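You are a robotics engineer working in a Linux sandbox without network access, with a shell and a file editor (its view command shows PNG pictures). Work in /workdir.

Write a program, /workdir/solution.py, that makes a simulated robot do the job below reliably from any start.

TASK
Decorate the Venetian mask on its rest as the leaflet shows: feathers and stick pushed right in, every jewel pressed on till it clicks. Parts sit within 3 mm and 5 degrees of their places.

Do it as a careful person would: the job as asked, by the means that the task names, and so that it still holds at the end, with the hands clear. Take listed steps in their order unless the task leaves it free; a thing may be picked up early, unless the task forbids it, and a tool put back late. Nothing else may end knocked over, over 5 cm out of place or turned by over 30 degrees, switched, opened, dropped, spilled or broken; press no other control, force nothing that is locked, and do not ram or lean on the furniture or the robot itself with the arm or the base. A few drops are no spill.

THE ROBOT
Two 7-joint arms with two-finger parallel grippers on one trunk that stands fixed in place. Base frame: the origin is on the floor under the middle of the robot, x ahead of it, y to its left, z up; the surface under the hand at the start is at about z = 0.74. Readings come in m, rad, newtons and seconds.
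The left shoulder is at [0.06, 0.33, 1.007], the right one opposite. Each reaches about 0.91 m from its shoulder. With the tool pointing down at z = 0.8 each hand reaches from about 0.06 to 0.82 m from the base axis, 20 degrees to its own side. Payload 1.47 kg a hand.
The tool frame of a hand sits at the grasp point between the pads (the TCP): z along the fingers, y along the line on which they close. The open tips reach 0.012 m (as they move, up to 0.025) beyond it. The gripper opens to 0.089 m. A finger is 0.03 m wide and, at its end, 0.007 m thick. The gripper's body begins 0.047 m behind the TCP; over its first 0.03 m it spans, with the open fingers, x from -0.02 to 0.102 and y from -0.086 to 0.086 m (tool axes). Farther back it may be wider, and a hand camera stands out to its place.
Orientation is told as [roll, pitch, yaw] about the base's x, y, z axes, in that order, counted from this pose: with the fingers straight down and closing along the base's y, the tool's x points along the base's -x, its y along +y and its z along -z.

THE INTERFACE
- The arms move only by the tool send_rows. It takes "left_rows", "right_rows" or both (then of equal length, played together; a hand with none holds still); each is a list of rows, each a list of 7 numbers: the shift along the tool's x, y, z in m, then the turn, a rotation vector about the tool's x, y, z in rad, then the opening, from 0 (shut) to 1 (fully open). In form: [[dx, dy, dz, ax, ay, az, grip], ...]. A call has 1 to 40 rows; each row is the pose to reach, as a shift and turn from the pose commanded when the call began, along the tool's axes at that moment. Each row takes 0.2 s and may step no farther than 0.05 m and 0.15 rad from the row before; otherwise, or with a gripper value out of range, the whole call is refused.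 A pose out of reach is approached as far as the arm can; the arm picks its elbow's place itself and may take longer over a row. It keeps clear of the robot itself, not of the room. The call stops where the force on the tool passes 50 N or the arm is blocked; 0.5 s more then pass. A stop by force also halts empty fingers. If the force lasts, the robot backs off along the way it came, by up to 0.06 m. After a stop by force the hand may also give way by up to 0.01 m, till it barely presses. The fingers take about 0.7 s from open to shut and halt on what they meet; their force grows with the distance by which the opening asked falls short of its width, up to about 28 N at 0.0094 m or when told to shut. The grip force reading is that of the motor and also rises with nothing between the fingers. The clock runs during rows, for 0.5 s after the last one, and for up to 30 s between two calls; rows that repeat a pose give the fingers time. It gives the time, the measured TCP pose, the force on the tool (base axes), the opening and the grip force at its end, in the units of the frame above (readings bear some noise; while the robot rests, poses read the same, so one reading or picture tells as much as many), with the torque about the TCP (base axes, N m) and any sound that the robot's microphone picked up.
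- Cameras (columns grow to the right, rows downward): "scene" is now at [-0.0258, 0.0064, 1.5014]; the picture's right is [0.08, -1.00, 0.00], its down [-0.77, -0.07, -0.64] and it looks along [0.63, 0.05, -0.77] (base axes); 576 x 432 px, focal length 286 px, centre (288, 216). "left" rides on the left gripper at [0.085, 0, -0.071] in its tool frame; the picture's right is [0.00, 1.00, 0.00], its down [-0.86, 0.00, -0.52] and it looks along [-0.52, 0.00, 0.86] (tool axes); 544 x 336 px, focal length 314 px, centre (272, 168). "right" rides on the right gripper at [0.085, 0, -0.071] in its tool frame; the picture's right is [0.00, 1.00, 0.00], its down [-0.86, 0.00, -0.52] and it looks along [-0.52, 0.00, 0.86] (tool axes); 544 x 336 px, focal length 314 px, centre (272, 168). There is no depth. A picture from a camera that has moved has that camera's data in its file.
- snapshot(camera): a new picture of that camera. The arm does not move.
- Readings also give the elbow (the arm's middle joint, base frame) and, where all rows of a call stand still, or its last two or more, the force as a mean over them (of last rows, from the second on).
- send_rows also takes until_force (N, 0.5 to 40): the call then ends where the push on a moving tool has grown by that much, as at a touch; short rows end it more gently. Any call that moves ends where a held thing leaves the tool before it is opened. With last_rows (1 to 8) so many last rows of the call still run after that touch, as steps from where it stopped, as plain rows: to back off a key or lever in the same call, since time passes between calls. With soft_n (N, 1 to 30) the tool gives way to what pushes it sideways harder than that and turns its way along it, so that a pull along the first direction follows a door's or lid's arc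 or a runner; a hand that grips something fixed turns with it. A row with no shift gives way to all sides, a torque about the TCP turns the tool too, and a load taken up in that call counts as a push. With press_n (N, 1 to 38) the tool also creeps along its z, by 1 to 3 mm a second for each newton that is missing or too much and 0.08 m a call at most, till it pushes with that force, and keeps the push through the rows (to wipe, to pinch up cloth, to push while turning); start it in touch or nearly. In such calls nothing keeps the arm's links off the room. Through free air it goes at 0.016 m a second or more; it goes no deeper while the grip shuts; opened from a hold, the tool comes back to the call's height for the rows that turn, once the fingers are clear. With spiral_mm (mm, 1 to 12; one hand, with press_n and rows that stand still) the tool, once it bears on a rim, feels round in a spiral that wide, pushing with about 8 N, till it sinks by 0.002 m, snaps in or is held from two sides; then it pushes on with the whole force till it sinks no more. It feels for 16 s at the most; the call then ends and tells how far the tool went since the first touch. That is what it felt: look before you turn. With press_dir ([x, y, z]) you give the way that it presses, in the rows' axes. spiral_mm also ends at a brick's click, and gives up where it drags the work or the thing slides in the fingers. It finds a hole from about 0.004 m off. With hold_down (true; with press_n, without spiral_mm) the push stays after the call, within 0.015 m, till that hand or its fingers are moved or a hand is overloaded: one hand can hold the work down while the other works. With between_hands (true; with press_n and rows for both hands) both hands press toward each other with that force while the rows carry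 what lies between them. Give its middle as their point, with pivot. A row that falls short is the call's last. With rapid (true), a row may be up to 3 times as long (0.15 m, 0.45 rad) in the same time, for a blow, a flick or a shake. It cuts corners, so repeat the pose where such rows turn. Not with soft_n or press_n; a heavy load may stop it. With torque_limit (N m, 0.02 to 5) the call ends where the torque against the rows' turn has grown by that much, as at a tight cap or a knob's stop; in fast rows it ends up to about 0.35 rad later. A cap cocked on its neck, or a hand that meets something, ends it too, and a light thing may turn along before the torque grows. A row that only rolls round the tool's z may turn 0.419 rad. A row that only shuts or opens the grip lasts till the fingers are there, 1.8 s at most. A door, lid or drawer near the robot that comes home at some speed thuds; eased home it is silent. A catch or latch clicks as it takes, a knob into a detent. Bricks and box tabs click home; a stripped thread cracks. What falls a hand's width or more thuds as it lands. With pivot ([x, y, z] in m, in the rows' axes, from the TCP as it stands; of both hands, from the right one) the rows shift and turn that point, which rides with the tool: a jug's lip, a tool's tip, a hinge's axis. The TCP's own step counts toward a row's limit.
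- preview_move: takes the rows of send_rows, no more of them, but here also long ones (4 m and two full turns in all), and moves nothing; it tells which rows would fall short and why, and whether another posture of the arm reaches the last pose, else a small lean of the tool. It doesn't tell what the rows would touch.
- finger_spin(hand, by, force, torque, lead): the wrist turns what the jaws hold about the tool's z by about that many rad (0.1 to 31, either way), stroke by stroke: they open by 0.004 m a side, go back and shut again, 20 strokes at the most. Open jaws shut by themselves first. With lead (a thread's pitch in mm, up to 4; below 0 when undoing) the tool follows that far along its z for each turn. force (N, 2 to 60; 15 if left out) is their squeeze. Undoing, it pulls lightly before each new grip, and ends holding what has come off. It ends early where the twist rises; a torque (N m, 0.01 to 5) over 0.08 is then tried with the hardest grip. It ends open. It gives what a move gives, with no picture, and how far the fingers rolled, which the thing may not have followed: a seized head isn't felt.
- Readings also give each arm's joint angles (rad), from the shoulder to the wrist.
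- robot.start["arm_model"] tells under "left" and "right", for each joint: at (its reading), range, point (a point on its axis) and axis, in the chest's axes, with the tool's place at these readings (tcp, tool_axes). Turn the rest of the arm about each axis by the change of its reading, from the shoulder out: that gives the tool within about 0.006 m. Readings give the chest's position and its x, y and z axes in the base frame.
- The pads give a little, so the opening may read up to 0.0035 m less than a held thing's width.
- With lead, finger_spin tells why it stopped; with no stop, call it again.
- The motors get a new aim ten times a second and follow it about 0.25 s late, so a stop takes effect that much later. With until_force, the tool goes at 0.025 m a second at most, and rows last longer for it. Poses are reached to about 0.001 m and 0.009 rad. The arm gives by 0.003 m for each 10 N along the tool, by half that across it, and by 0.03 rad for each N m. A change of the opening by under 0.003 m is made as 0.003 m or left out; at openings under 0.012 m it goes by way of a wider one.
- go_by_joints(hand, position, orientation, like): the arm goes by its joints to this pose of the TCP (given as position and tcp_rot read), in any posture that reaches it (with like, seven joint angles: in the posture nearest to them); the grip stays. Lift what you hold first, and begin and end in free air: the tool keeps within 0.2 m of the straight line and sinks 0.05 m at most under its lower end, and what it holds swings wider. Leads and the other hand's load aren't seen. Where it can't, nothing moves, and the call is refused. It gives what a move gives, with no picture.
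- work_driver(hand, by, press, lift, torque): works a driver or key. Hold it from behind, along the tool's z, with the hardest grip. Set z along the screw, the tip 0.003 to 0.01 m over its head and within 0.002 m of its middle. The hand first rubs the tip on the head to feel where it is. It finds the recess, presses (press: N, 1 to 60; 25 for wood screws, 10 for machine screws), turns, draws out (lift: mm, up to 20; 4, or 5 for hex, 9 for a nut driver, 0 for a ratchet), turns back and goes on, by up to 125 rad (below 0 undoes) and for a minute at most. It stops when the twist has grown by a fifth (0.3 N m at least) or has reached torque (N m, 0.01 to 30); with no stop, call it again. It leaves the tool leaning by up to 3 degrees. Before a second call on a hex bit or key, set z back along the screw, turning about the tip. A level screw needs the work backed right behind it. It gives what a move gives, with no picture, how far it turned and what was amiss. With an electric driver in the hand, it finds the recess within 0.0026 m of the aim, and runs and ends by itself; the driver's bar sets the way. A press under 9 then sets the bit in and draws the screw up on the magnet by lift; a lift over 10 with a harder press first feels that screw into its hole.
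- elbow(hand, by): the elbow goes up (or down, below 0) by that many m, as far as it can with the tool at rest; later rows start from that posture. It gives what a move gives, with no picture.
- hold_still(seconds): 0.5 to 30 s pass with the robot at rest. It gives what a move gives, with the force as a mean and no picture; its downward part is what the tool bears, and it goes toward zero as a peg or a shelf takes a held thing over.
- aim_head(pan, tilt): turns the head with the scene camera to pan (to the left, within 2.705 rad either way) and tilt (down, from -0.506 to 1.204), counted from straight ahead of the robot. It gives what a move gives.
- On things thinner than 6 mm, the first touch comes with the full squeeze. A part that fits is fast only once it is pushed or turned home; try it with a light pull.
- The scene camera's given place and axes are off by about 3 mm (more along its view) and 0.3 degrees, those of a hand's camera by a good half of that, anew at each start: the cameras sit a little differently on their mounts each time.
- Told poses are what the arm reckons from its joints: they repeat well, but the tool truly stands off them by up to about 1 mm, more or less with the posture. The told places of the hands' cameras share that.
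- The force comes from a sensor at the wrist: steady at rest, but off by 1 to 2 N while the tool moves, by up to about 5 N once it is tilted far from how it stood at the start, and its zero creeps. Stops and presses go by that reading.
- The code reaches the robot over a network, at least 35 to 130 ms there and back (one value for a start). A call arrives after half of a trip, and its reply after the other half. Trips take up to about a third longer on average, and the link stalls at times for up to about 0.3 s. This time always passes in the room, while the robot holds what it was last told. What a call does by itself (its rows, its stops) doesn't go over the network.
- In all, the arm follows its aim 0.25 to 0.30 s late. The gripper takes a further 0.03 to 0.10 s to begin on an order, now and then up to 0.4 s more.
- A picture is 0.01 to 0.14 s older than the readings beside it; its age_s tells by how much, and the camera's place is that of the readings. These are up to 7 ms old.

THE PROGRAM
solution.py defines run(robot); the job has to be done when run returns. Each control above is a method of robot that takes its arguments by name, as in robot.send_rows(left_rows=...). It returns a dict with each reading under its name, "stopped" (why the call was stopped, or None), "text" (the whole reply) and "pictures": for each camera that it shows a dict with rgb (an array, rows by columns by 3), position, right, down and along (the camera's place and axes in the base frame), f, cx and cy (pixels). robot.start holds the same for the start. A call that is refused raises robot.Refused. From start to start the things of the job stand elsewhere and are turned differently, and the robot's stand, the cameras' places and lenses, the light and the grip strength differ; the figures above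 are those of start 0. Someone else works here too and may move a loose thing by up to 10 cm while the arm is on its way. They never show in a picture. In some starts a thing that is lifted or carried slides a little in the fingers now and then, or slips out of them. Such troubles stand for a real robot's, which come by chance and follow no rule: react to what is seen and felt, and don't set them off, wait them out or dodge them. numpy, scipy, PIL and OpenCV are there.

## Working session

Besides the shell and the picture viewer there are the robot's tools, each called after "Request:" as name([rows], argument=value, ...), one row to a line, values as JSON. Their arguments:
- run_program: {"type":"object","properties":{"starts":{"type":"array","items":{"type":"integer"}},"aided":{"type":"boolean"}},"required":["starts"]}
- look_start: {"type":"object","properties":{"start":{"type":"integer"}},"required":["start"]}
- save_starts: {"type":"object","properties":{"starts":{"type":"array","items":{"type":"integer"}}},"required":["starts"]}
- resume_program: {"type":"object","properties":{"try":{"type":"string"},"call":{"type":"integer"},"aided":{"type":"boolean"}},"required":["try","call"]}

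Start 0 reads:
t: 0.0
left_position: [0.4489, 0.3154, 1.037]
left_tcp_rot: [-0.002, 0.0, 0.002]
left_contact_force: [0.0, 0.0, 0.0]
left_moment: [0.0, 0.0, 0.0]
left_opening: 0.0888
left_grasp_force: 0.1
left_joint angles: [1.164, -0.553, -0.897, 2.129, -0.428, 1.396, -2.716]
left_elbow: [0.048, 0.462, 1.2738]
right_position: [0.4605, -0.0474, 1.0446]
right_tcp_rot: [0.0, 0.0, 0.0]
right_contact_force: [0.0, 0.0, 0.0]
right_moment: [0.0, 0.0, 0.0]
right_opening: 0.0888
right_grasp_force: 0.0
right_joint angles: [0.412, 0.037, 0.206, 1.777, -0.009, 1.33, -2.52]
right_elbow: [0.1128, -0.295, 1.2979]
chest position: [-0.0001, 0.0002, 1.0071]
chest axes: [[1.0, 0.0004, 0.0], [-0.0004, 1.0, 0.0], [0.0, 0.0, 1.0]]
head pan, tilt: [0.084, 0.881]
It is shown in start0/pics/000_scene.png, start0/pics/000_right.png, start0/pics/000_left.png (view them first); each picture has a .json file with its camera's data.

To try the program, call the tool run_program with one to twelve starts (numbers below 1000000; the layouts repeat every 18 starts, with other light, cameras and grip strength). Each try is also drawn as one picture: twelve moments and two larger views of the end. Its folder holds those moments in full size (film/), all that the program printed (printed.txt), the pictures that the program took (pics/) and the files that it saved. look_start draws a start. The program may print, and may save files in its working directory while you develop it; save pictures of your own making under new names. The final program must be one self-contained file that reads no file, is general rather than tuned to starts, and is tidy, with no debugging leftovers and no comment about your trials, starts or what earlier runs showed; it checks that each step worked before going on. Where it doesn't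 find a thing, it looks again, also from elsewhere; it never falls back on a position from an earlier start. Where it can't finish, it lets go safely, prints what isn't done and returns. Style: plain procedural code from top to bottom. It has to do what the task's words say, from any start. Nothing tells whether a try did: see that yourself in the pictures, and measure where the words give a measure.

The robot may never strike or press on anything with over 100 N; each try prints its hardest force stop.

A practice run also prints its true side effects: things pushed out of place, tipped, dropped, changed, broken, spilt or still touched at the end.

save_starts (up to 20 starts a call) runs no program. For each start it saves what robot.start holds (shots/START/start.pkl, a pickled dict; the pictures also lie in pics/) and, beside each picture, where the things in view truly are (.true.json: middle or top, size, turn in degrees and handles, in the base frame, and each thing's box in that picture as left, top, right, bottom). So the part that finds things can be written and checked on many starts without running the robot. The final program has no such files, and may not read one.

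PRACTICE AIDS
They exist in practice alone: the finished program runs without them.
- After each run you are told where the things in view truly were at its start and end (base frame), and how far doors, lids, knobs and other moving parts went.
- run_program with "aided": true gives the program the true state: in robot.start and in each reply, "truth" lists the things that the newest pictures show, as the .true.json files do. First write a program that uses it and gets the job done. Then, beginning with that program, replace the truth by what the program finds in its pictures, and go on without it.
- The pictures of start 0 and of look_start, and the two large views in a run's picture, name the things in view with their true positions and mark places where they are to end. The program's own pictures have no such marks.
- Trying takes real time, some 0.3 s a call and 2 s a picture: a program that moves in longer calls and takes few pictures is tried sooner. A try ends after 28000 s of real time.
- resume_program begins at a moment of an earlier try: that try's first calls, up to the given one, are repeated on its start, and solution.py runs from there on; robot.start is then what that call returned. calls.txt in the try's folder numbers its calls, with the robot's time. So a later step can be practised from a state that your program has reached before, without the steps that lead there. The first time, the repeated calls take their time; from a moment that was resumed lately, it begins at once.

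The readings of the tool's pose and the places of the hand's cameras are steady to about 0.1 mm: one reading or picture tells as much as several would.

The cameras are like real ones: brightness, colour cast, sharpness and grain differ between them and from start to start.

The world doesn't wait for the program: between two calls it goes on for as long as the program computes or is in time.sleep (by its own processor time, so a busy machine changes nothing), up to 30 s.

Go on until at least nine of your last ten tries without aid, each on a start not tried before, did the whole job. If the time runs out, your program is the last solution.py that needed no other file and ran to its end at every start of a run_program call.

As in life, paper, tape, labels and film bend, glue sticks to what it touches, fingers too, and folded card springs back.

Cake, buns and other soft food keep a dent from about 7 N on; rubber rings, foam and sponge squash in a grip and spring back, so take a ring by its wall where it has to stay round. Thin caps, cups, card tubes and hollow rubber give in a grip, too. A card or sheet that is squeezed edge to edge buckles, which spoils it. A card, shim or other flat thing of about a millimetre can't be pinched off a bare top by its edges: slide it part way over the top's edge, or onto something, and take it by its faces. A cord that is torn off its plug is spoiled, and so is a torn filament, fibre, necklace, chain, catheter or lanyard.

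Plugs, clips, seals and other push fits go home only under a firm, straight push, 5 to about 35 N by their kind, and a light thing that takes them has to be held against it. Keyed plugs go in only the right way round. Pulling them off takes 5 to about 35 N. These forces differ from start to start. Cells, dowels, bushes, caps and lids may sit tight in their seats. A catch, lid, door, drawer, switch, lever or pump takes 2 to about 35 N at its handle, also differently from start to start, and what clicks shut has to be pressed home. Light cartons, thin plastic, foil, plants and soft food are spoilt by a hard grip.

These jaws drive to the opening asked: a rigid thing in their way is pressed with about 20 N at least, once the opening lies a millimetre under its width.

```bash
cd /workdir; ls -laR . | head -50; cat start0/pics/*.json
```

```text
.:
total 16
drwxr-xr-x  4 agent agent 4096 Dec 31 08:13 .
drwxr-xr-x 22 root  root  4096 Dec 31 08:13 ..
drwxr-xr-x  2 agent agent 4096 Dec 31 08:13 pics
drwxr-xr-x  3 agent agent 4096 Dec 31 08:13 start0

./pics:
total 8
drwxr-xr-x 2 agent agent 4096 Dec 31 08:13 .
drwxr-xr-x 4 agent agent 4096 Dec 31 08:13 ..

./start0:
total 12
drwxr-xr-x 3 agent agent 4096 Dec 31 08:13 .
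drwxr-xr-x 4 agent agent 4096 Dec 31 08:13 ..
drwxr-xr-x 2 agent agent 4096 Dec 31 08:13 pics

./start0/pics:
total 892
drwxr-xr-x 2 agent agent   4096 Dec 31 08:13 .
drwxr-xr-x 3 agent agent   4096 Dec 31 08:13 ..
-rw-r--r-- 1 agent agent    191 Jan  1  1970 000_left.json
-rw-r--r-- 1 agent agent 252183 Jan  1  1970 000_left.png
-rw-r--r-- 1 agent agent    195 Jan  1  1970 000_right.json
-rw-r--r-- 1 agent agent 285805 Jan  1  1970 000_right.png
-rw-r--r-- 1 agent agent    199 Jan  1  1970 000_scene.json
-rw-r--r-- 1 agent agent 348975 Jan  1  1970 000_scene.png
{"position": [0.3634, 0.3164, 1.108], "right": [-0.0025, 1.0, -0.0011], "down": [0.856, 0.0027, 0.517], "along": [0.517, 0.0002, -0.856], "f": 313.6, "cx": 272.0, "cy": 168.0, "age_s": 0.099}{"position": [0.3751, -0.0457, 1.116], "right": [-0.0011, 1.0, 0.0005], "down": [0.8561, 0.0007, 0.5168], "along": [0.5168, 0.0011, -0.8561], "f": 313.6, "cx": 272.0, "cy": 168.0, "age_s": 0.097}{"position": [-0.0258, 0.0064, 1.5014], "right": [0.0847, -0.9964, 0.0], "down": [-0.7689, -0.0654, -0.6361], "along": [0.6338, 0.0539, -0.7716], "f": 286.5, "cx": 288.0, "cy": 216.0, "age_s": 0.112}
```

View /workdir/start0/pics/000_scene.png

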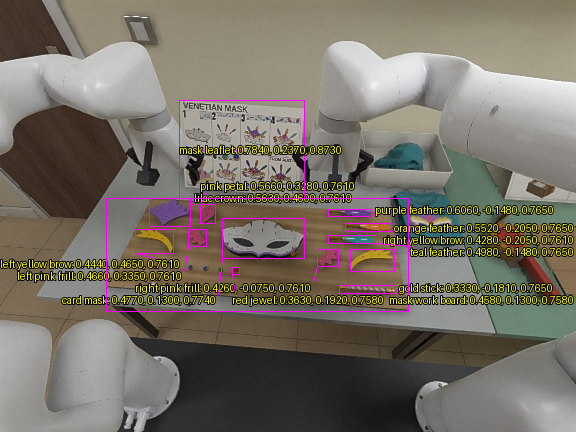

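View /workdir/start0/pics/000_right.png

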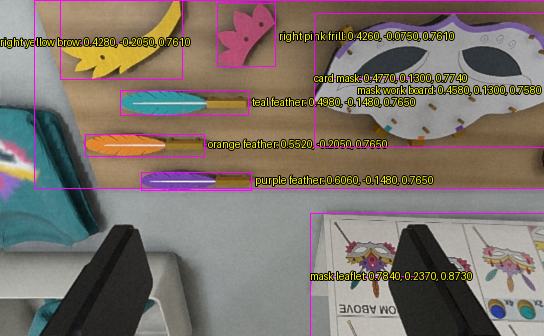

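View /workdir/start0/pics/000_left.png

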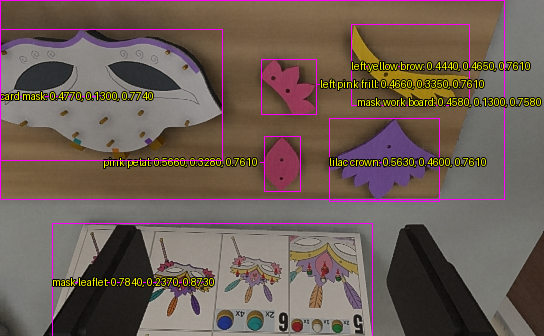

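Request:
save_starts(starts=[0,1,2,3,4,5,6,7,8,9,10,11,12,13,14,15,16,17])

```text
shots/0: start.pkl, pics/000_scene.true.json, pics/000_right.true.json, pics/000_left.true.json
shots/1: start.pkl, pics/000_scene.true.json, pics/000_right.true.json, pics/000_left.true.json
shots/2: start.pkl, pics/000_scene.true.json, pics/000_right.true.json, pics/000_left.true.json
shots/3: start.pkl, pics/000_scene.true.json, pics/000_right.true.json, pics/000_left.true.json
shots/4: start.pkl, pics/000_scene.true.json, pics/000_right.true.json, pics/000_left.true.json
shots/5: start.pkl, pics/000_scene.true.json, pics/000_right.true.json, pics/000_left.true.json
shots/6: start.pkl, pics/000_scene.true.json, pics/000_right.true.json, pics/000_left.true.json
shots/7: start.pkl, pics/000_scene.true.json, pics/000_right.true.json, pics/000_left.true.json
shots/8: start.pkl, pics/000_scene.true.json, pics/000_right.true.json, pics/000_left.true.json
shots/9: start.pkl, pics/000_scene.true.json, pics/000_right.true.json, pics/000_left.true.json
shots/10: start.pkl, pics/000_scene.true.json, pics/000_right.true.json, pics/000_left.true.json
shots/11: start.pkl, pics/000_scene.true.json, pics/000_right.true.json, pics/000_left.true.json
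shots/12: start.pkl, pics/000_scene.true.json, pics/000_right.true.json, pics/000_left.true.json
shots/13: start.pkl, pics/000_scene.true.json, pics/000_right.true.json, pics/000_left.true.json
shots/14: start.pkl, pics/000_scene.true.json, pics/000_right.true.json, pics/000_left.true.json
shots/15: start.pkl, pics/000_scene.true.json, pics/000_right.true.json, pics/000_left.true.json
shots/16: start.pkl, pics/000_scene.true.json, pics/000_right.true.json, pics/000_left.true.json
shots/17: start.pkl, pics/000_scene.true.json, pics/000_right.true.json, pics/000_left.true.json
```

Request:
look_start(start=1)

```text
t: 0.0
left_position: [0.3729, 0.1188, 1.068]
left_tcp_rot: [0.002, -0.002, 0.0]
left_contact_force: [0.0, 0.0, 0.0]
left_moment: [0.0, 0.0, 0.0]
left_opening: 0.0888
left_grasp_force: 0.0
left_joint angles: [1.065, -0.377, -0.384, 2.094, -0.141, 1.4, -2.414]
left_elbow: [0.047, 0.394, 1.297]
right_position: [0.3936, -0.2431, 1.0678]
right_tcp_rot: [0.0, 0.0, 0.002]
right_contact_force: [0.0, 0.0, 0.0]
right_moment: [0.0, 0.0, 0.0]
right_opening: 0.0888
right_grasp_force: 0.2
right_joint angles: [1.319, -0.705, -0.749, 2.161, -0.457, 1.541, -2.423]
right_elbow: [0.0551, -0.494, 1.2549]
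chest position: [-0.0, 0.0001, 1.007]
chest axes: [[1.0, 0.0004, 0.0], [-0.0004, 1.0, 0.0], [0.0, 0.0, 1.0]]
head pan, tilt: [-0.152, 1.066]
pictures: runs/002_start1/pics/000_scene.png, runs/002_start1/pics/000_right.png, runs/002_start1/pics/000_left.png
```

```bash
cd /workdir; cat shots/0/pics/000_scene.true.json; echo; ls -R shots/0; python3 -c "
import pickle
d=pickle.load(open('shots/0/start.pkl','rb'))
for k,v in d.items():
    if k=='pictures':
        for c,p in v.items(): print(c,{a:(b if a!='rgb' else b.shape) for a,b in p.items()})
    else: print(k,':',v)
"; nproc; free -g; python3 -c "import cv2,scipy,numpy,sys;print(cv2.__version__,scipy.__version__,numpy.__version__,sys.version)"; pip list 2>/dev/null
```

```text
{"time_s": 0.0, "things": [{"name": "lilac crown", "centre": [0.563, 0.46, 0.761], "size": [0.14, 0.119, 0.004], "yaw": -90.0, "tilt": 0, "foot_top_z": [0.759, 0.763], "box": [149, 198, 190, 226]}, {"name": "pink petal", "centre": [0.566, 0.328, 0.761], "size": [0.046, 0.081, 0.004], "yaw": -90.0, "tilt": 0, "foot_top_z": [0.759, 0.763], "box": [200, 204, 215, 223]}, {"name": "left yellow brow", "centre": [0.444, 0.465, 0.761], "size": [0.133, 0.085, 0.004], "yaw": -90.0, "tilt": 0, "foot_top_z": [0.759, 0.763], "box": [135, 229, 173, 253]}, {"name": "left pink frill", "centre": [0.466, 0.335, 0.761], "size": [0.063, 0.061, 0.004], "yaw": -90.0, "tilt": 0, "foot_top_z": [0.759, 0.763], "box": [188, 229, 206, 246]}, {"name": "right yellow brow", "centre": [0.428, -0.205, 0.761], "size": [0.133, 0.085, 0.004], "yaw": -90.0, "tilt": 0, "foot_top_z": [0.759, 0.763], "box": [350, 249, 394, 271]}, {"name": "right pink frill", "centre": [0.426, -0.075, 0.761], "size": [0.063, 0.061, 0.004], "yaw": -90.0, "tilt": 0, "foot_top_z": [0.759, 0.763], "box":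 [317, 249, 338, 266]}, {"name": "purple feather", "centre": [0.606, -0.148, 0.765], "size": [0.029, 0.146, 0.008], "yaw": -180.0, "tilt": 0, "foot_top_z": [0.761, 0.769], "box": [328, 209, 371, 216]}, {"name": "orange feather", "centre": [0.552, -0.205, 0.765], "size": [0.029, 0.146, 0.008], "yaw": -180.0, "tilt": 0, "foot_top_z": [0.761, 0.769], "box": [345, 223, 391, 231]}, {"name": "teal feather", "centre": [0.498, -0.148, 0.765], "size": [0.029, 0.146, 0.008], "yaw": -180.0, "tilt": 0, "foot_top_z": [0.761, 0.769], "box": [328, 235, 375, 243]}, {"name": "gold stick", "centre": [0.333, -0.181, 0.765], "size": [0.014, 0.152, 0.014], "yaw": -180.0, "tilt": 0, "foot_top_z": [0.758, 0.772], "box": [339, 285, 395, 293]}, {"name": "red jewel", "centre": [0.363, 0.192, 0.758], "size": [0.019, 0.019, 0.014], "yaw": -90.0, "tilt": 0, "foot_top_z": [0.751, 0.765], "box": [232, 267, 239, 274]}, {"name": "card mask", "centre": [0.477, 0.13, 0.774], "size": [0.26, 0.147, 0.033], "yaw": -90.0, "tilt": 0, "foot_top_z": [0.758, 0.791], "box": [222, 218, 304, 258]}, {"name": "mask work board", "centre": [0.458, 0.13, 0.758], "size": [0.84, 0.34, 0.037], "yaw": -90.0, "tilt": 0, "foot_top_z": [0.74, 0.777], "box": [106, 198, 408, 311]}, {"name": "mask leaflet", "centre": [0.784, 0.237, 0.873], "size": [0.42, 0.193, 0.265], "yaw": -93.0, "tilt": 0, "foot_top_z": [0.74, 1.005], "box": [179, 100, 304, 198]}]}
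shots/0:
pics
start.pkl

shots/0/pics:
000_left.json
000_left.png
000_left.true.json
000_right.json
000_right.png
000_right.true.json
000_scene.json
000_scene.png
000_scene.true.json
stopped : None
text : t: 0.0
left_position: [0.4489, 0.3154, 1.037]
left_tcp_rot: [-0.002, 0.0, 0.002]
left_contact_force: [0.0, 0.0, 0.0]
left_moment: [0.0, 0.0, 0.0]
left_opening: 0.0888
left_grasp_force: 0.1
left_joint angles: [1.164, -0.553, -0.897, 2.129, -0.428, 1.396, -2.716]
left_elbow: [0.048, 0.462, 1.2738]
right_position: [0.4605, -0.0474, 1.0446]
right_tcp_rot: [0.0, 0.0, 0.0]
right_contact_force: [0.0, 0.0, 0.0]
right_moment: [0.0, 0.0, 0.0]
right_opening: 0.0888
right_grasp_force: 0.0
right_joint angles: [0.412, 0.037, 0.206, 1.777, -0.009, 1.33, -2.52]
right_elbow: [0.1128, -0.295, 1.2979]
chest position: [-0.0001, 0.0002, 1.0071]
chest axes: [[1.0, 0.0004, 0.0], [-0.0004, 1.0, 0.0], [0.0, 0.0, 1.0]]
head pan, tilt: [0.084, 0.881]
t : 0.0
left_position : [0.4489, 0.3154, 1.037]
left_tcp_rot : [-0.002, 0.0, 0.002]
left_contact_force : [0.0, 0.0, 0.0]
left_moment : [0.0, 0.0, 0.0]
left_opening : 0.0888
left_grasp_force : 0.1
left_joint angles : [1.164, -0.553, -0.897, 2.129, -0.428, 1.396, -2.716]
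left_elbow : [0.048, 0.462, 1.2738]
right_position : [0.4605, -0.0474, 1.0446]
right_tcp_rot : [0.0, 0.0, 0.0]
right_contact_force : [0.0, 0.0, 0.0]
right_moment : [0.0, 0.0, 0.0]
right_opening : 0.0888
right_grasp_force : 0.0
right_joint angles : [0.412, 0.037, 0.206, 1.777, -0.009, 1.33, -2.52]
right_elbow : [0.1128, -0.295, 1.2979]
chest position : [-0.0001, 0.0002, 1.0071]
chest axes : [[1.0, 0.0004, 0.0], [-0.0004, 1.0, 0.0], [0.0, 0.0, 1.0]]
head pan, tilt : [0.084, 0.881]
scene {'position': array([-0.0258,  0.0064,  1.5014]), 'right': array([ 0.0847, -0.9964,  0.    ]), 'down': array([-0.7689, -0.0654, -0.6361]), 'along': array([ 0.6338,  0.0539, -0.7716]), 'f': 286.5, 'cx': 288.0, 'cy': 216.0, 'age_s': 0.112, 'rgb': (432, 576, 3)}
right {'position': array([ 0.3751, -0.0457,  1.116 ]), 'right': array([-1.1e-03,  1.0e+00,  5.0e-04]), 'down': array([8.561e-01, 7.000e-04, 5.168e-01]), 'along': array([ 0.5168,  0.0011, -0.8561]), 'f': 313.6, 'cx': 272.0, 'cy': 168.0, 'age_s': 0.097, 'rgb': (336, 544, 3)}
left {'position': array([0.3634, 0.3164, 1.108 ]), 'right': array([-0.0025,  1.    , -0.0011]), 'down': array([0.856 , 0.0027, 0.517 ]), 'along': array([ 5.17e-01,  2.00e-04, -8.56e-01]), 'f': 313.6, 'cx': 272.0, 'cy': 168.0, 'age_s': 0.099, 'rgb': (336, 544, 3)}
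arm_model : {'left': {'at': [1.16379, -0.55257, -0.89692, 2.12878, -0.42778, 1.39557, -2.71591], 'range': [[-3.05433, 3.05433], [-2.02458, 2.05949], [-3.05433, 3.05433], [-0.05236, 3.15905], [-3.05433, 3.05433], [-1.65806, 3.10669], [-3.05433, 3.05433]], 'point': [[0.06, 0.33, 0.0], [0.06, 0.33, 0.0], [-0.0009, 0.4712, 0.2494], [0.0478, 0.4619, 0.2666], [0.3795, 0.347, 0.2768], [0.3795, 0.347, 0.2768], [0.4488, 0.3154, 0.1799]], 'axis': [[0.0, 0.0, -1.0], [0.9183, 0.3959, 0.0], [0.2078, -0.482, -0.8512], [0.3097, 0.8578, -0.4102], [-0.8971, 0.4065, 0.1729], [0.4125, 0.911, -0.0017], [-0.0007, 0.0021, 1.0]], 'slides': [False, False, False, False, False, False, False], 'tcp': [0.4489, 0.3151, 0.0301], 'tool_axes': [[-1.0, -0.0005, -0.0007], [-0.0005, 1.0, -0.0021], [0.0007, -0.0021, -1.0]]}, 'right': {'at': [0.41277, 0.03595, 0.2056, 1.77657, -0.00785, 1.32959, -2.52043], 'range': [[-3.05433, 3.05433], [-2.02458, 2.05949], [-3.05433, 3.05433], [-0.05236, 3.15905], [-3.05433, 3.05433], [-1.65806, 3.10669], [-3.05433, 3.05433]], 'point': [[0.06, -0.33, 0.0], [0.06, -0.33, 0.0], [0.0697, -0.3258, 0.2928], [0.1124, -0.2953, 0.291], [0.3985, -0.0918, 0.2844], [0.3985, -0.0918, 0.2844], [0.4604, -0.0477, 0.1875]], 'axis': [[0.0, 0.0, 1.0], [-0.4011, 0.916, 0.0], [0.033, 0.0144, 0.9994], [-0.5795, 0.8149, 0.0074], [0.7903, 0.5642, -0.2387], [-0.5811, 0.8138, -0.0003], [0.0004, -0.0001, -1.0]], 'slides': [False, False, False, False, False, False, False], 'tcp': [0.4604, -0.0477, 0.0377], 'tool_axes': [[-1.0, 0.0011, -0.0004], [0.0011, 1.0, -0.0001], [0.0004, -0.0001, -1.0]]}}
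2
               total        used        free      shared  buff/cache   available
Mem:               3           0           3           0           0           3
Swap:              0           0           0
4.12.0 1.16.1 2.3.5 3.13.15 (main, Aug  5 2026, 12:25:43) [GCC 15.3.0]
```

View /workdir/runs/002_start1/pics/000_scene.png

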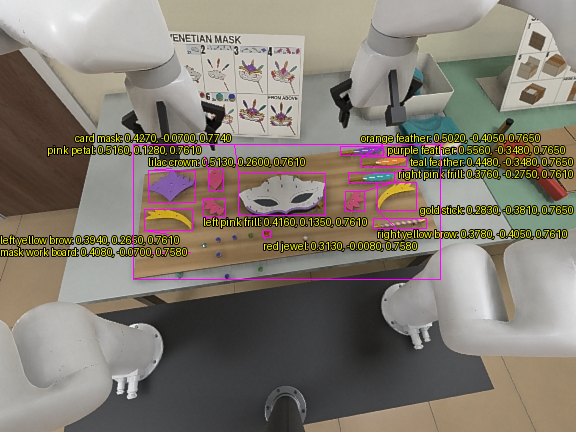

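```bash
cd /workdir; python3 -c "
import json,pickle
for s in range(18):
    d=pickle.load(open(f'shots/{s}/start.pkl','rb'))
    print('==',s,d['left_position'],d['right_position'],d['chest position'],d['head pan, tilt'])
    T={}
    for c in ['scene','left','right']:
        for t in json.load(open(f'shots/{s}/pics/000_{c}.true.json'))['things']: T[t['name']]=t
    for n,t in T.items(): print('  ',n,t['centre'],t['size'],t['yaw'],t['tilt'],[k for k in t if k not in ('name','centre','size','yaw','tilt','foot_top_z','box')])
" | head -150
python3 -c "
import pickle,numpy as np
from PIL import Image
ims=[pickle.load(open(f'shots/{s}/start.pkl','rb'))['pictures']['scene']['rgb'] for s in range(18)]
for k in range(2):
  Image.fromarray(np.vstack([np.hstack(ims[k*9+i*3:k*9+i*3+3]) for i in range(3)])).save(f'pics/m{k}.png')
"
```

```text
== 0 [0.4489, 0.3154, 1.037] [0.4605, -0.0474, 1.0446] [-0.0001, 0.0002, 1.0071] [0.084, 0.881]
   lilac crown [0.563, 0.46, 0.761] [0.14, 0.119, 0.004] -90.0 0 []
   pink petal [0.566, 0.328, 0.761] [0.046, 0.081, 0.004] -90.0 0 []
   left yellow brow [0.444, 0.465, 0.761] [0.133, 0.085, 0.004] -90.0 0 []
   left pink frill [0.466, 0.335, 0.761] [0.063, 0.061, 0.004] -90.0 0 []
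   right yellow brow [0.428, -0.205, 0.761] [0.133, 0.085, 0.004] -90.0 0 []
   right pink frill [0.426, -0.075, 0.761] [0.063, 0.061, 0.004] -90.0 0 []
   purple feather [0.606, -0.148, 0.765] [0.029, 0.146, 0.008] -180.0 0 []
   orange feather [0.552, -0.205, 0.765] [0.029, 0.146, 0.008] -180.0 0 []
   teal feather [0.498, -0.148, 0.765] [0.029, 0.146, 0.008] -180.0 0 []
   gold stick [0.333, -0.181, 0.765] [0.014, 0.152, 0.014] -180.0 0 []
   red jewel [0.363, 0.192, 0.758] [0.019, 0.019, 0.014] -90.0 0 []
   card mask [0.477, 0.13, 0.774] [0.26, 0.147, 0.033] -90.0 0 []
   mask work board [0.458, 0.13, 0.758] [0.84, 0.34, 0.037] -90.0 0 []
   mask leaflet [0.784, 0.237, 0.873] [0.42, 0.193, 0.265] -93.0 0 []
== 1 [0.3729, 0.1188, 1.068] [0.3936, -0.2431, 1.0678] [-0.0, 0.0001, 1.007] [-0.152, 1.066]
   lilac crown [0.513, 0.26, 0.761] [0.14, 0.119, 0.004] -90.0 0 []
   pink petal [0.516, 0.128, 0.761] [0.046, 0.081, 0.004] -90.0 0 []
   left yellow brow [0.394, 0.265, 0.761] [0.133, 0.085, 0.004] -90.0 0 []
   left pink frill [0.416, 0.135, 0.761] [0.063, 0.061, 0.004] -90.0 0 []
   right yellow brow [0.378, -0.405, 0.761] [0.133, 0.085, 0.004] -90.0 0 []
   right pink frill [0.376, -0.275, 0.761] [0.063, 0.061, 0.004] -90.0 0 []
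   purple feather [0.556, -0.348, 0.765] [0.029, 0.146, 0.008] -180.0 0 []
   orange feather [0.502, -0.405, 0.765] [0.029, 0.146, 0.008] -180.0 0 []
   teal feather [0.448, -0.348, 0.765] [0.029, 0.146, 0.008] -180.0 0 []
   gold stick [0.283, -0.381, 0.765] [0.014, 0.152, 0.014] -180.0 0 []
   red jewel [0.313, -0.008, 0.758] [0.019, 0.019, 0.014] -90.0 0 []
   green jewel [0.313, 0.037, 0.757] [0.014, 0.014, 0.012] -90.0 0 []
   blue jewel [0.313, 0.127, 0.757] [0.014, 0.014, 0.012] -90.0 0 []
   card mask [0.427, -0.07, 0.774] [0.26, 0.147, 0.033] -90.0 0 []
   mask work board [0.408, -0.07, 0.758] [0.84, 0.34, 0.037] -90.0 0 []
== 2 [0.4451, 0.1274, 1.0176] [0.4369, -0.1525, 1.0403] [-0.0, 0.0001, 1.007] [-0.003, 0.972]
   lilac crown [0.613, 0.31, 0.761] [0.14, 0.119, 0.004] -90.0 0 []
   pink petal [0.616, 0.178, 0.761] [0.046, 0.081, 0.004] -90.0 0 []
   left yellow brow [0.494, 0.315, 0.761] [0.133, 0.085, 0.004] -90.0 0 []
   left pink frill [0.516, 0.185, 0.761] [0.063, 0.061, 0.004] -90.0 0 []
   right yellow brow [0.478, -0.355, 0.761] [0.133, 0.085, 0.004] -90.0 0 []
   right pink frill [0.476, -0.225, 0.761] [0.063, 0.061, 0.004] -90.0 0 []
   purple feather [0.656, -0.298, 0.765] [0.029, 0.146, 0.008] -180.0 0 []
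   orange feather [0.602, -0.355, 0.765] [0.029, 0.146, 0.008] -180.0 0 []
   teal feather [0.548, -0.298, 0.765] [0.029, 0.146, 0.008] -180.0 0 []
   gold stick [0.383, -0.331, 0.765] [0.014, 0.152, 0.014] -180.0 0 []
   red jewel [0.413, 0.042, 0.758] [0.019, 0.019, 0.014] -90.0 0 []
   green jewel [0.39, 0.091, 0.757] [0.014, 0.014, 0.012] 25.0 0 []
   blue jewel [0.392, 0.19, 0.757] [0.014, 0.014, 0.012] -90.0 0 []
   teal jewel [0.426, 0.334, 0.757] [0.014, 0.014, 0.012] -41.0 0 []
   card mask [0.527, -0.02, 0.774] [0.26, 0.147, 0.033] -90.0 0 []
== 3 [0.4481, 0.1161, 1.0464] [0.4697, -0.3172, 1.0348] [0.0002, -0.0001, 1.0068] [-0.075, 0.986]
   lilac crown [0.613, 0.26, 0.761] [0.14, 0.119, 0.004] -90.0 0 []
   pink petal [0.616, 0.128, 0.761] [0.046, 0.081, 0.004] -90.0 0 []
   left yellow brow [0.494, 0.265, 0.761] [0.133, 0.085, 0.004] -90.0 0 []
   left pink frill [0.516, 0.135, 0.761] [0.063, 0.061, 0.004] -90.0 0 []
   right yellow brow [0.478, -0.405, 0.761] [0.133, 0.085, 0.004] -90.0 0 []
   right pink frill [0.476, -0.275, 0.761] [0.063, 0.061, 0.004] -90.0 0 []
   purple feather [0.656, -0.348, 0.765] [0.029, 0.146, 0.008] -180.0 0 []
   orange feather [0.602, -0.405, 0.765] [0.029, 0.146, 0.008] -180.0 0 []
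   teal feather [0.548, -0.348, 0.765] [0.029, 0.146, 0.008] -180.0 0 []
   gold stick [0.383, -0.381, 0.765] [0.014, 0.152, 0.014] -180.0 0 []
   red jewel [0.413, -0.008, 0.758] [0.019, 0.019, 0.014] -90.0 0 []
   green jewel [0.413, 0.037, 0.757] [0.014, 0.014, 0.012] -90.0 0 []
   blue jewel [0.413, 0.127, 0.757] [0.014, 0.014, 0.012] -90.0 0 []
   teal jewel [0.381, 0.254, 0.757] [0.014, 0.014, 0.012] -107.0 0 []
== 4 [0.4129, 0.3394, 1.0243] [0.4596, -0.0539, 1.1141] [-0.0, -0.0002, 1.0071] [0.126, 1.007]
   lilac crown [0.563, 0.41, 0.761] [0.14, 0.119, 0.004] -90.0 0 []
   pink petal [0.566, 0.278, 0.761] [0.046, 0.081, 0.004] -90.0 0 []
   left yellow brow [0.444, 0.415, 0.761] [0.133, 0.085, 0.004] -90.0 0 []
   left pink frill [0.466, 0.285, 0.761] [0.063, 0.061, 0.004] -90.0 0 []
   right yellow brow [0.428, -0.255, 0.761] [0.133, 0.085, 0.004] -90.0 0 []
   right pink frill [0.426, -0.125, 0.761] [0.063, 0.061, 0.004] -90.0 0 []
   purple feather [0.606, -0.198, 0.765] [0.029, 0.146, 0.008] 180.0 0 []
   orange feather [0.552, -0.255, 0.765] [0.029, 0.146, 0.008] 180.0 0 []
   teal feather [0.498, -0.198, 0.765] [0.029, 0.146, 0.008] 180.0 0 []
   gold stick [0.333, -0.231, 0.765] [0.014, 0.152, 0.014] -180.0 0 []
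   red jewel [0.363, 0.142, 0.758] [0.019, 0.019, 0.014] -90.0 0 []
   green jewel [0.363, 0.187, 0.757] [0.014, 0.014, 0.012] -90.0 0 []
   blue jewel [0.353, 0.286, 0.757] [0.014, 0.014, 0.012] 77.0 0 []
   teal jewel [0.355, 0.396, 0.757] [0.014, 0.014, 0.012] -131.0 0 []
   card mask [0.477, 0.08, 0.774] [0.26, 0.147, 0.033] -90.0 0 []
== 5 [0.4027, 0.228, 1.0553] [0.4295, -0.1727, 1.0396] [0.0, 0.0, 1.007] [0.094, 0.913]
   lilac crown [0.663, 0.36, 0.761] [0.14, 0.119, 0.004] -90.0 0 []
   pink petal [0.666, 0.228, 0.761] [0.046, 0.081, 0.004] -90.0 0 []
   left yellow brow [0.544, 0.365, 0.761] [0.133, 0.085, 0.004] -90.0 0 []
   left pink frill [0.566, 0.235, 0.761] [0.063, 0.061, 0.004] -90.0 0 []
   right yellow brow [0.528, -0.305, 0.761] [0.133, 0.085, 0.004] -90.0 0 []
   right pink frill [0.526, -0.175, 0.761] [0.063, 0.061, 0.004] -90.0 0 []
   purple feather [0.706, -0.248, 0.765] [0.029, 0.146, 0.008] -180.0 0 []
   orange feather [0.652, -0.305, 0.765] [0.029, 0.146, 0.008] -180.0 0 []
   teal feather [0.598, -0.248, 0.765] [0.029, 0.146, 0.008] -180.0 0 []
   gold stick [0.433, -0.281, 0.765] [0.014, 0.152, 0.014] -180.0 0 []
   red jewel [0.463, 0.092, 0.758] [0.019, 0.019, 0.014] -90.0 0 []
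   white pearl stud [0.452, 0.315, 0.758] [0.014, 0.014, 0.014] 90.0 0 []
   green jewel [0.418, 0.137, 0.757] [0.014, 0.014, 0.012] -90.0 0 []
   blue jewel [0.369, 0.177, 0.746] [0.014, 0.014, 0.012] -32.0 0 []
== 6 [0.4303, 0.1692, 1.0381] [0.3769, -0.1083, 1.0658] [-0.0001, -0.0001, 1.007] [0.084, 0.972]
   lilac crown [0.613, 0.36, 0.761] [0.14, 0.119, 0.004] -90.0 0 []
   pink petal [0.616, 0.228, 0.761] [0.046, 0.081, 0.004] -90.0 0 []
   left yellow brow [0.494, 0.365, 0.761] [0.133, 0.085, 0.004] -90.0 0 []
   left pink frill [0.516, 0.235, 0.761] [0.063, 0.061, 0.004] -90.0 0 []
   right yellow brow [0.478, -0.305, 0.761] [0.133, 0.085, 0.004] -90.0 0 []
   right pink frill [0.476, -0.175, 0.761] [0.063, 0.061, 0.004] -90.0 0 []
   purple feather [0.656, -0.248, 0.765] [0.029, 0.146, 0.008] -180.0 0 []
   orange feather [0.602, -0.305, 0.765] [0.029, 0.146, 0.008] -180.0 0 []
   teal feather [0.548, -0.248, 0.765] [0.029, 0.146, 0.008] -180.0 0 []
   gold stick [0.383, -0.281, 0.765] [0.014, 0.152, 0.014] -180.0 0 []
   red jewel [0.413, 0.092, 0.758] [0.019, 0.019, 0.014] -90.0 0 []
   white pearl stud [0.307, -0.039, 0.747] [0.014, 0.014, 0.014] -142.0 0 []
   green jewel [0.307, 0.104, 0.746] [0.014, 0.014, 0.012] 164.0 0 []
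   blue jewel [0.378, 0.174, 0.757] [0.014, 0.014, 0.012] 86.0 0 []
== 7 [0.4248, 0.1827, 1.0465] [0.3768, -0.1063, 1.1107] [-0.0001, -0.0001, 1.0068] [-0.024, 0.948]
   lilac crown [0.663, 0.36, 0.761] [0.14, 0.119, 0.004] -90.0 0 []
   pink petal [0.666, 0.228, 0.761] [0.046, 0.081, 0.004] -90.0 0 []
   left yellow brow [0.544, 0.365, 0.761] [0.133, 0.085, 0.004] -90.0 0 []
   left pink frill [0.566, 0.235, 0.761] [0.063, 0.061, 0.004] -90.0 0 []
   right yellow brow [0.528, -0.305, 0.761] [0.133, 0.085, 0.004] -90.0 0 []
   right pink frill [0.526, -0.175, 0.761] [0.063, 0.061, 0.004] -90.0 0 []
   purple feather [0.706, -0.248, 0.765] [0.029, 0.146, 0.008] 180.0 0 []
   orange feather [0.652, -0.305, 0.765] [0.029, 0.146, 0.008] 180.0 0 []
   teal feather [0.598, -0.248, 0.765] [0.029, 0.146, 0.008] 180.0 0 []
   gold stick [0.433, -0.281, 0.765] [0.014, 0.152, 0.014] -180.0 0 []
   red jewel [0.446, 0.054, 0.758] [0.019, 0.019, 0.014] -111.0 0 []
   white pearl stud [0.375, -0.017, 0.747] [0.014, 0.014, 0.014] 1.0 0 []
   green jewel [0.39, 0.149, 0.757] [0.014, 0.014, 0.012] 50.0 0 []
   blue jewel [0.375, 0.186, 0.746] [0.014, 0.014, 0.012] 21.0 128 []
== 8 [0.4056, 0.2227, 1.0915] [0.4316, -0.1658, 1.0185] [-0.0002, -0.0001, 1.0071] [-0.007, 0.97]
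   lilac crown [0.613, 0.36, 0.761] [0.14, 0.119, 0.004] -90.0 0 []
   pink petal [0.616, 0.228, 0.761] [0.046, 0.081, 0.004] -90.0 0 []
   left yellow brow [0.494, 0.365, 0.761] [0.133, 0.085, 0.004] -90.0 0 []
   left pink frill [0.516, 0.235, 0.761] [0.063, 0.061, 0.004] -90.0 0 []
   right yellow brow [0.478, -0.305, 0.761] [0.133, 0.085, 0.004] -90.0 0 []
   right pink frill [0.476, -0.175, 0.761] [0.063, 0.061, 0.004] -90.0 0 []
   purple feather [0.656, -0.248, 0.765] [0.029, 0.146, 0.008] -180.0 0 []
   orange feather [0.602, -0.305, 0.765] [0.029, 0.146, 0.008] -180.0 0 []
   teal feather [0.548, -0.248, 0.765] [0.029, 0.146, 0.008] -180.0 0 []
   gold stick [0.383, -0.281, 0.765] [0.014, 0.152, 0.014] -180.0 0 []
   red jewel [0.413, 0.092, 0.758] [0.019, 0.019, 0.014] -90.0 0 []
   white pearl stud [0.382, 0.038, 0.758] [0.014, 0.014, 0.014] -109.0 0 []
   green jewel [0.372, 0.114, 0.757] [0.014, 0.014, 0.012] -102.0 0 []
   blue jewel [0.368, 0.182, 0.757] [0.014, 0.014, 0.012] -90.0 0 []
== 9 [0.3857, 0.2561, 1.1149] [0.3861, -0.0645, 1.0587] [-0.0, 0.0001, 1.0069] [0.136, 0.983]
   lilac crown [0.563, 0.41, 0.761] [0.14, 0.119, 0.004] -90.0 0 []
   pink petal [0.566, 0.278, 0.761] [0.046, 0.081, 0.004] -90.0 0 []
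   left yellow brow [0.444, 0.415, 0.761] [0.133, 0.085, 0.004] -90.0 0 []
   left pink frill [0.466, 0.285, 0.761] [0.063, 0.061, 0.004] -90.0 0 []
   right yellow brow [0.428, -0.255, 0.761] [0.133, 0.085, 0.004] -90.0 0 []
   right pink frill [0.426, -0.125, 0.761] [0.063, 0.061, 0.004] -90.0 0 []
   purple feather [0.606, -0.198, 0.765] [0.029, 0.146, 0.008] 180.0 0 []
   orange feather [0.552, -0.255, 0.765] [0.029, 0.146, 0.008] 180.0 0 []
   teal feather [0.498, -0.198, 0.765] [0.029, 0.146, 0.008] 180.0 0 []
   gold stick [0.333, -0.231, 0.765] [0.014, 0.152, 0.014] -180.0 0 []
   red jewel [0.336, 0.141, 0.758] [0.019, 0.019, 0.014] -29.0 0 []Exception ignored on flushing sys.stdout:
BrokenPipeError: [Errno 32] Broken pipe
```

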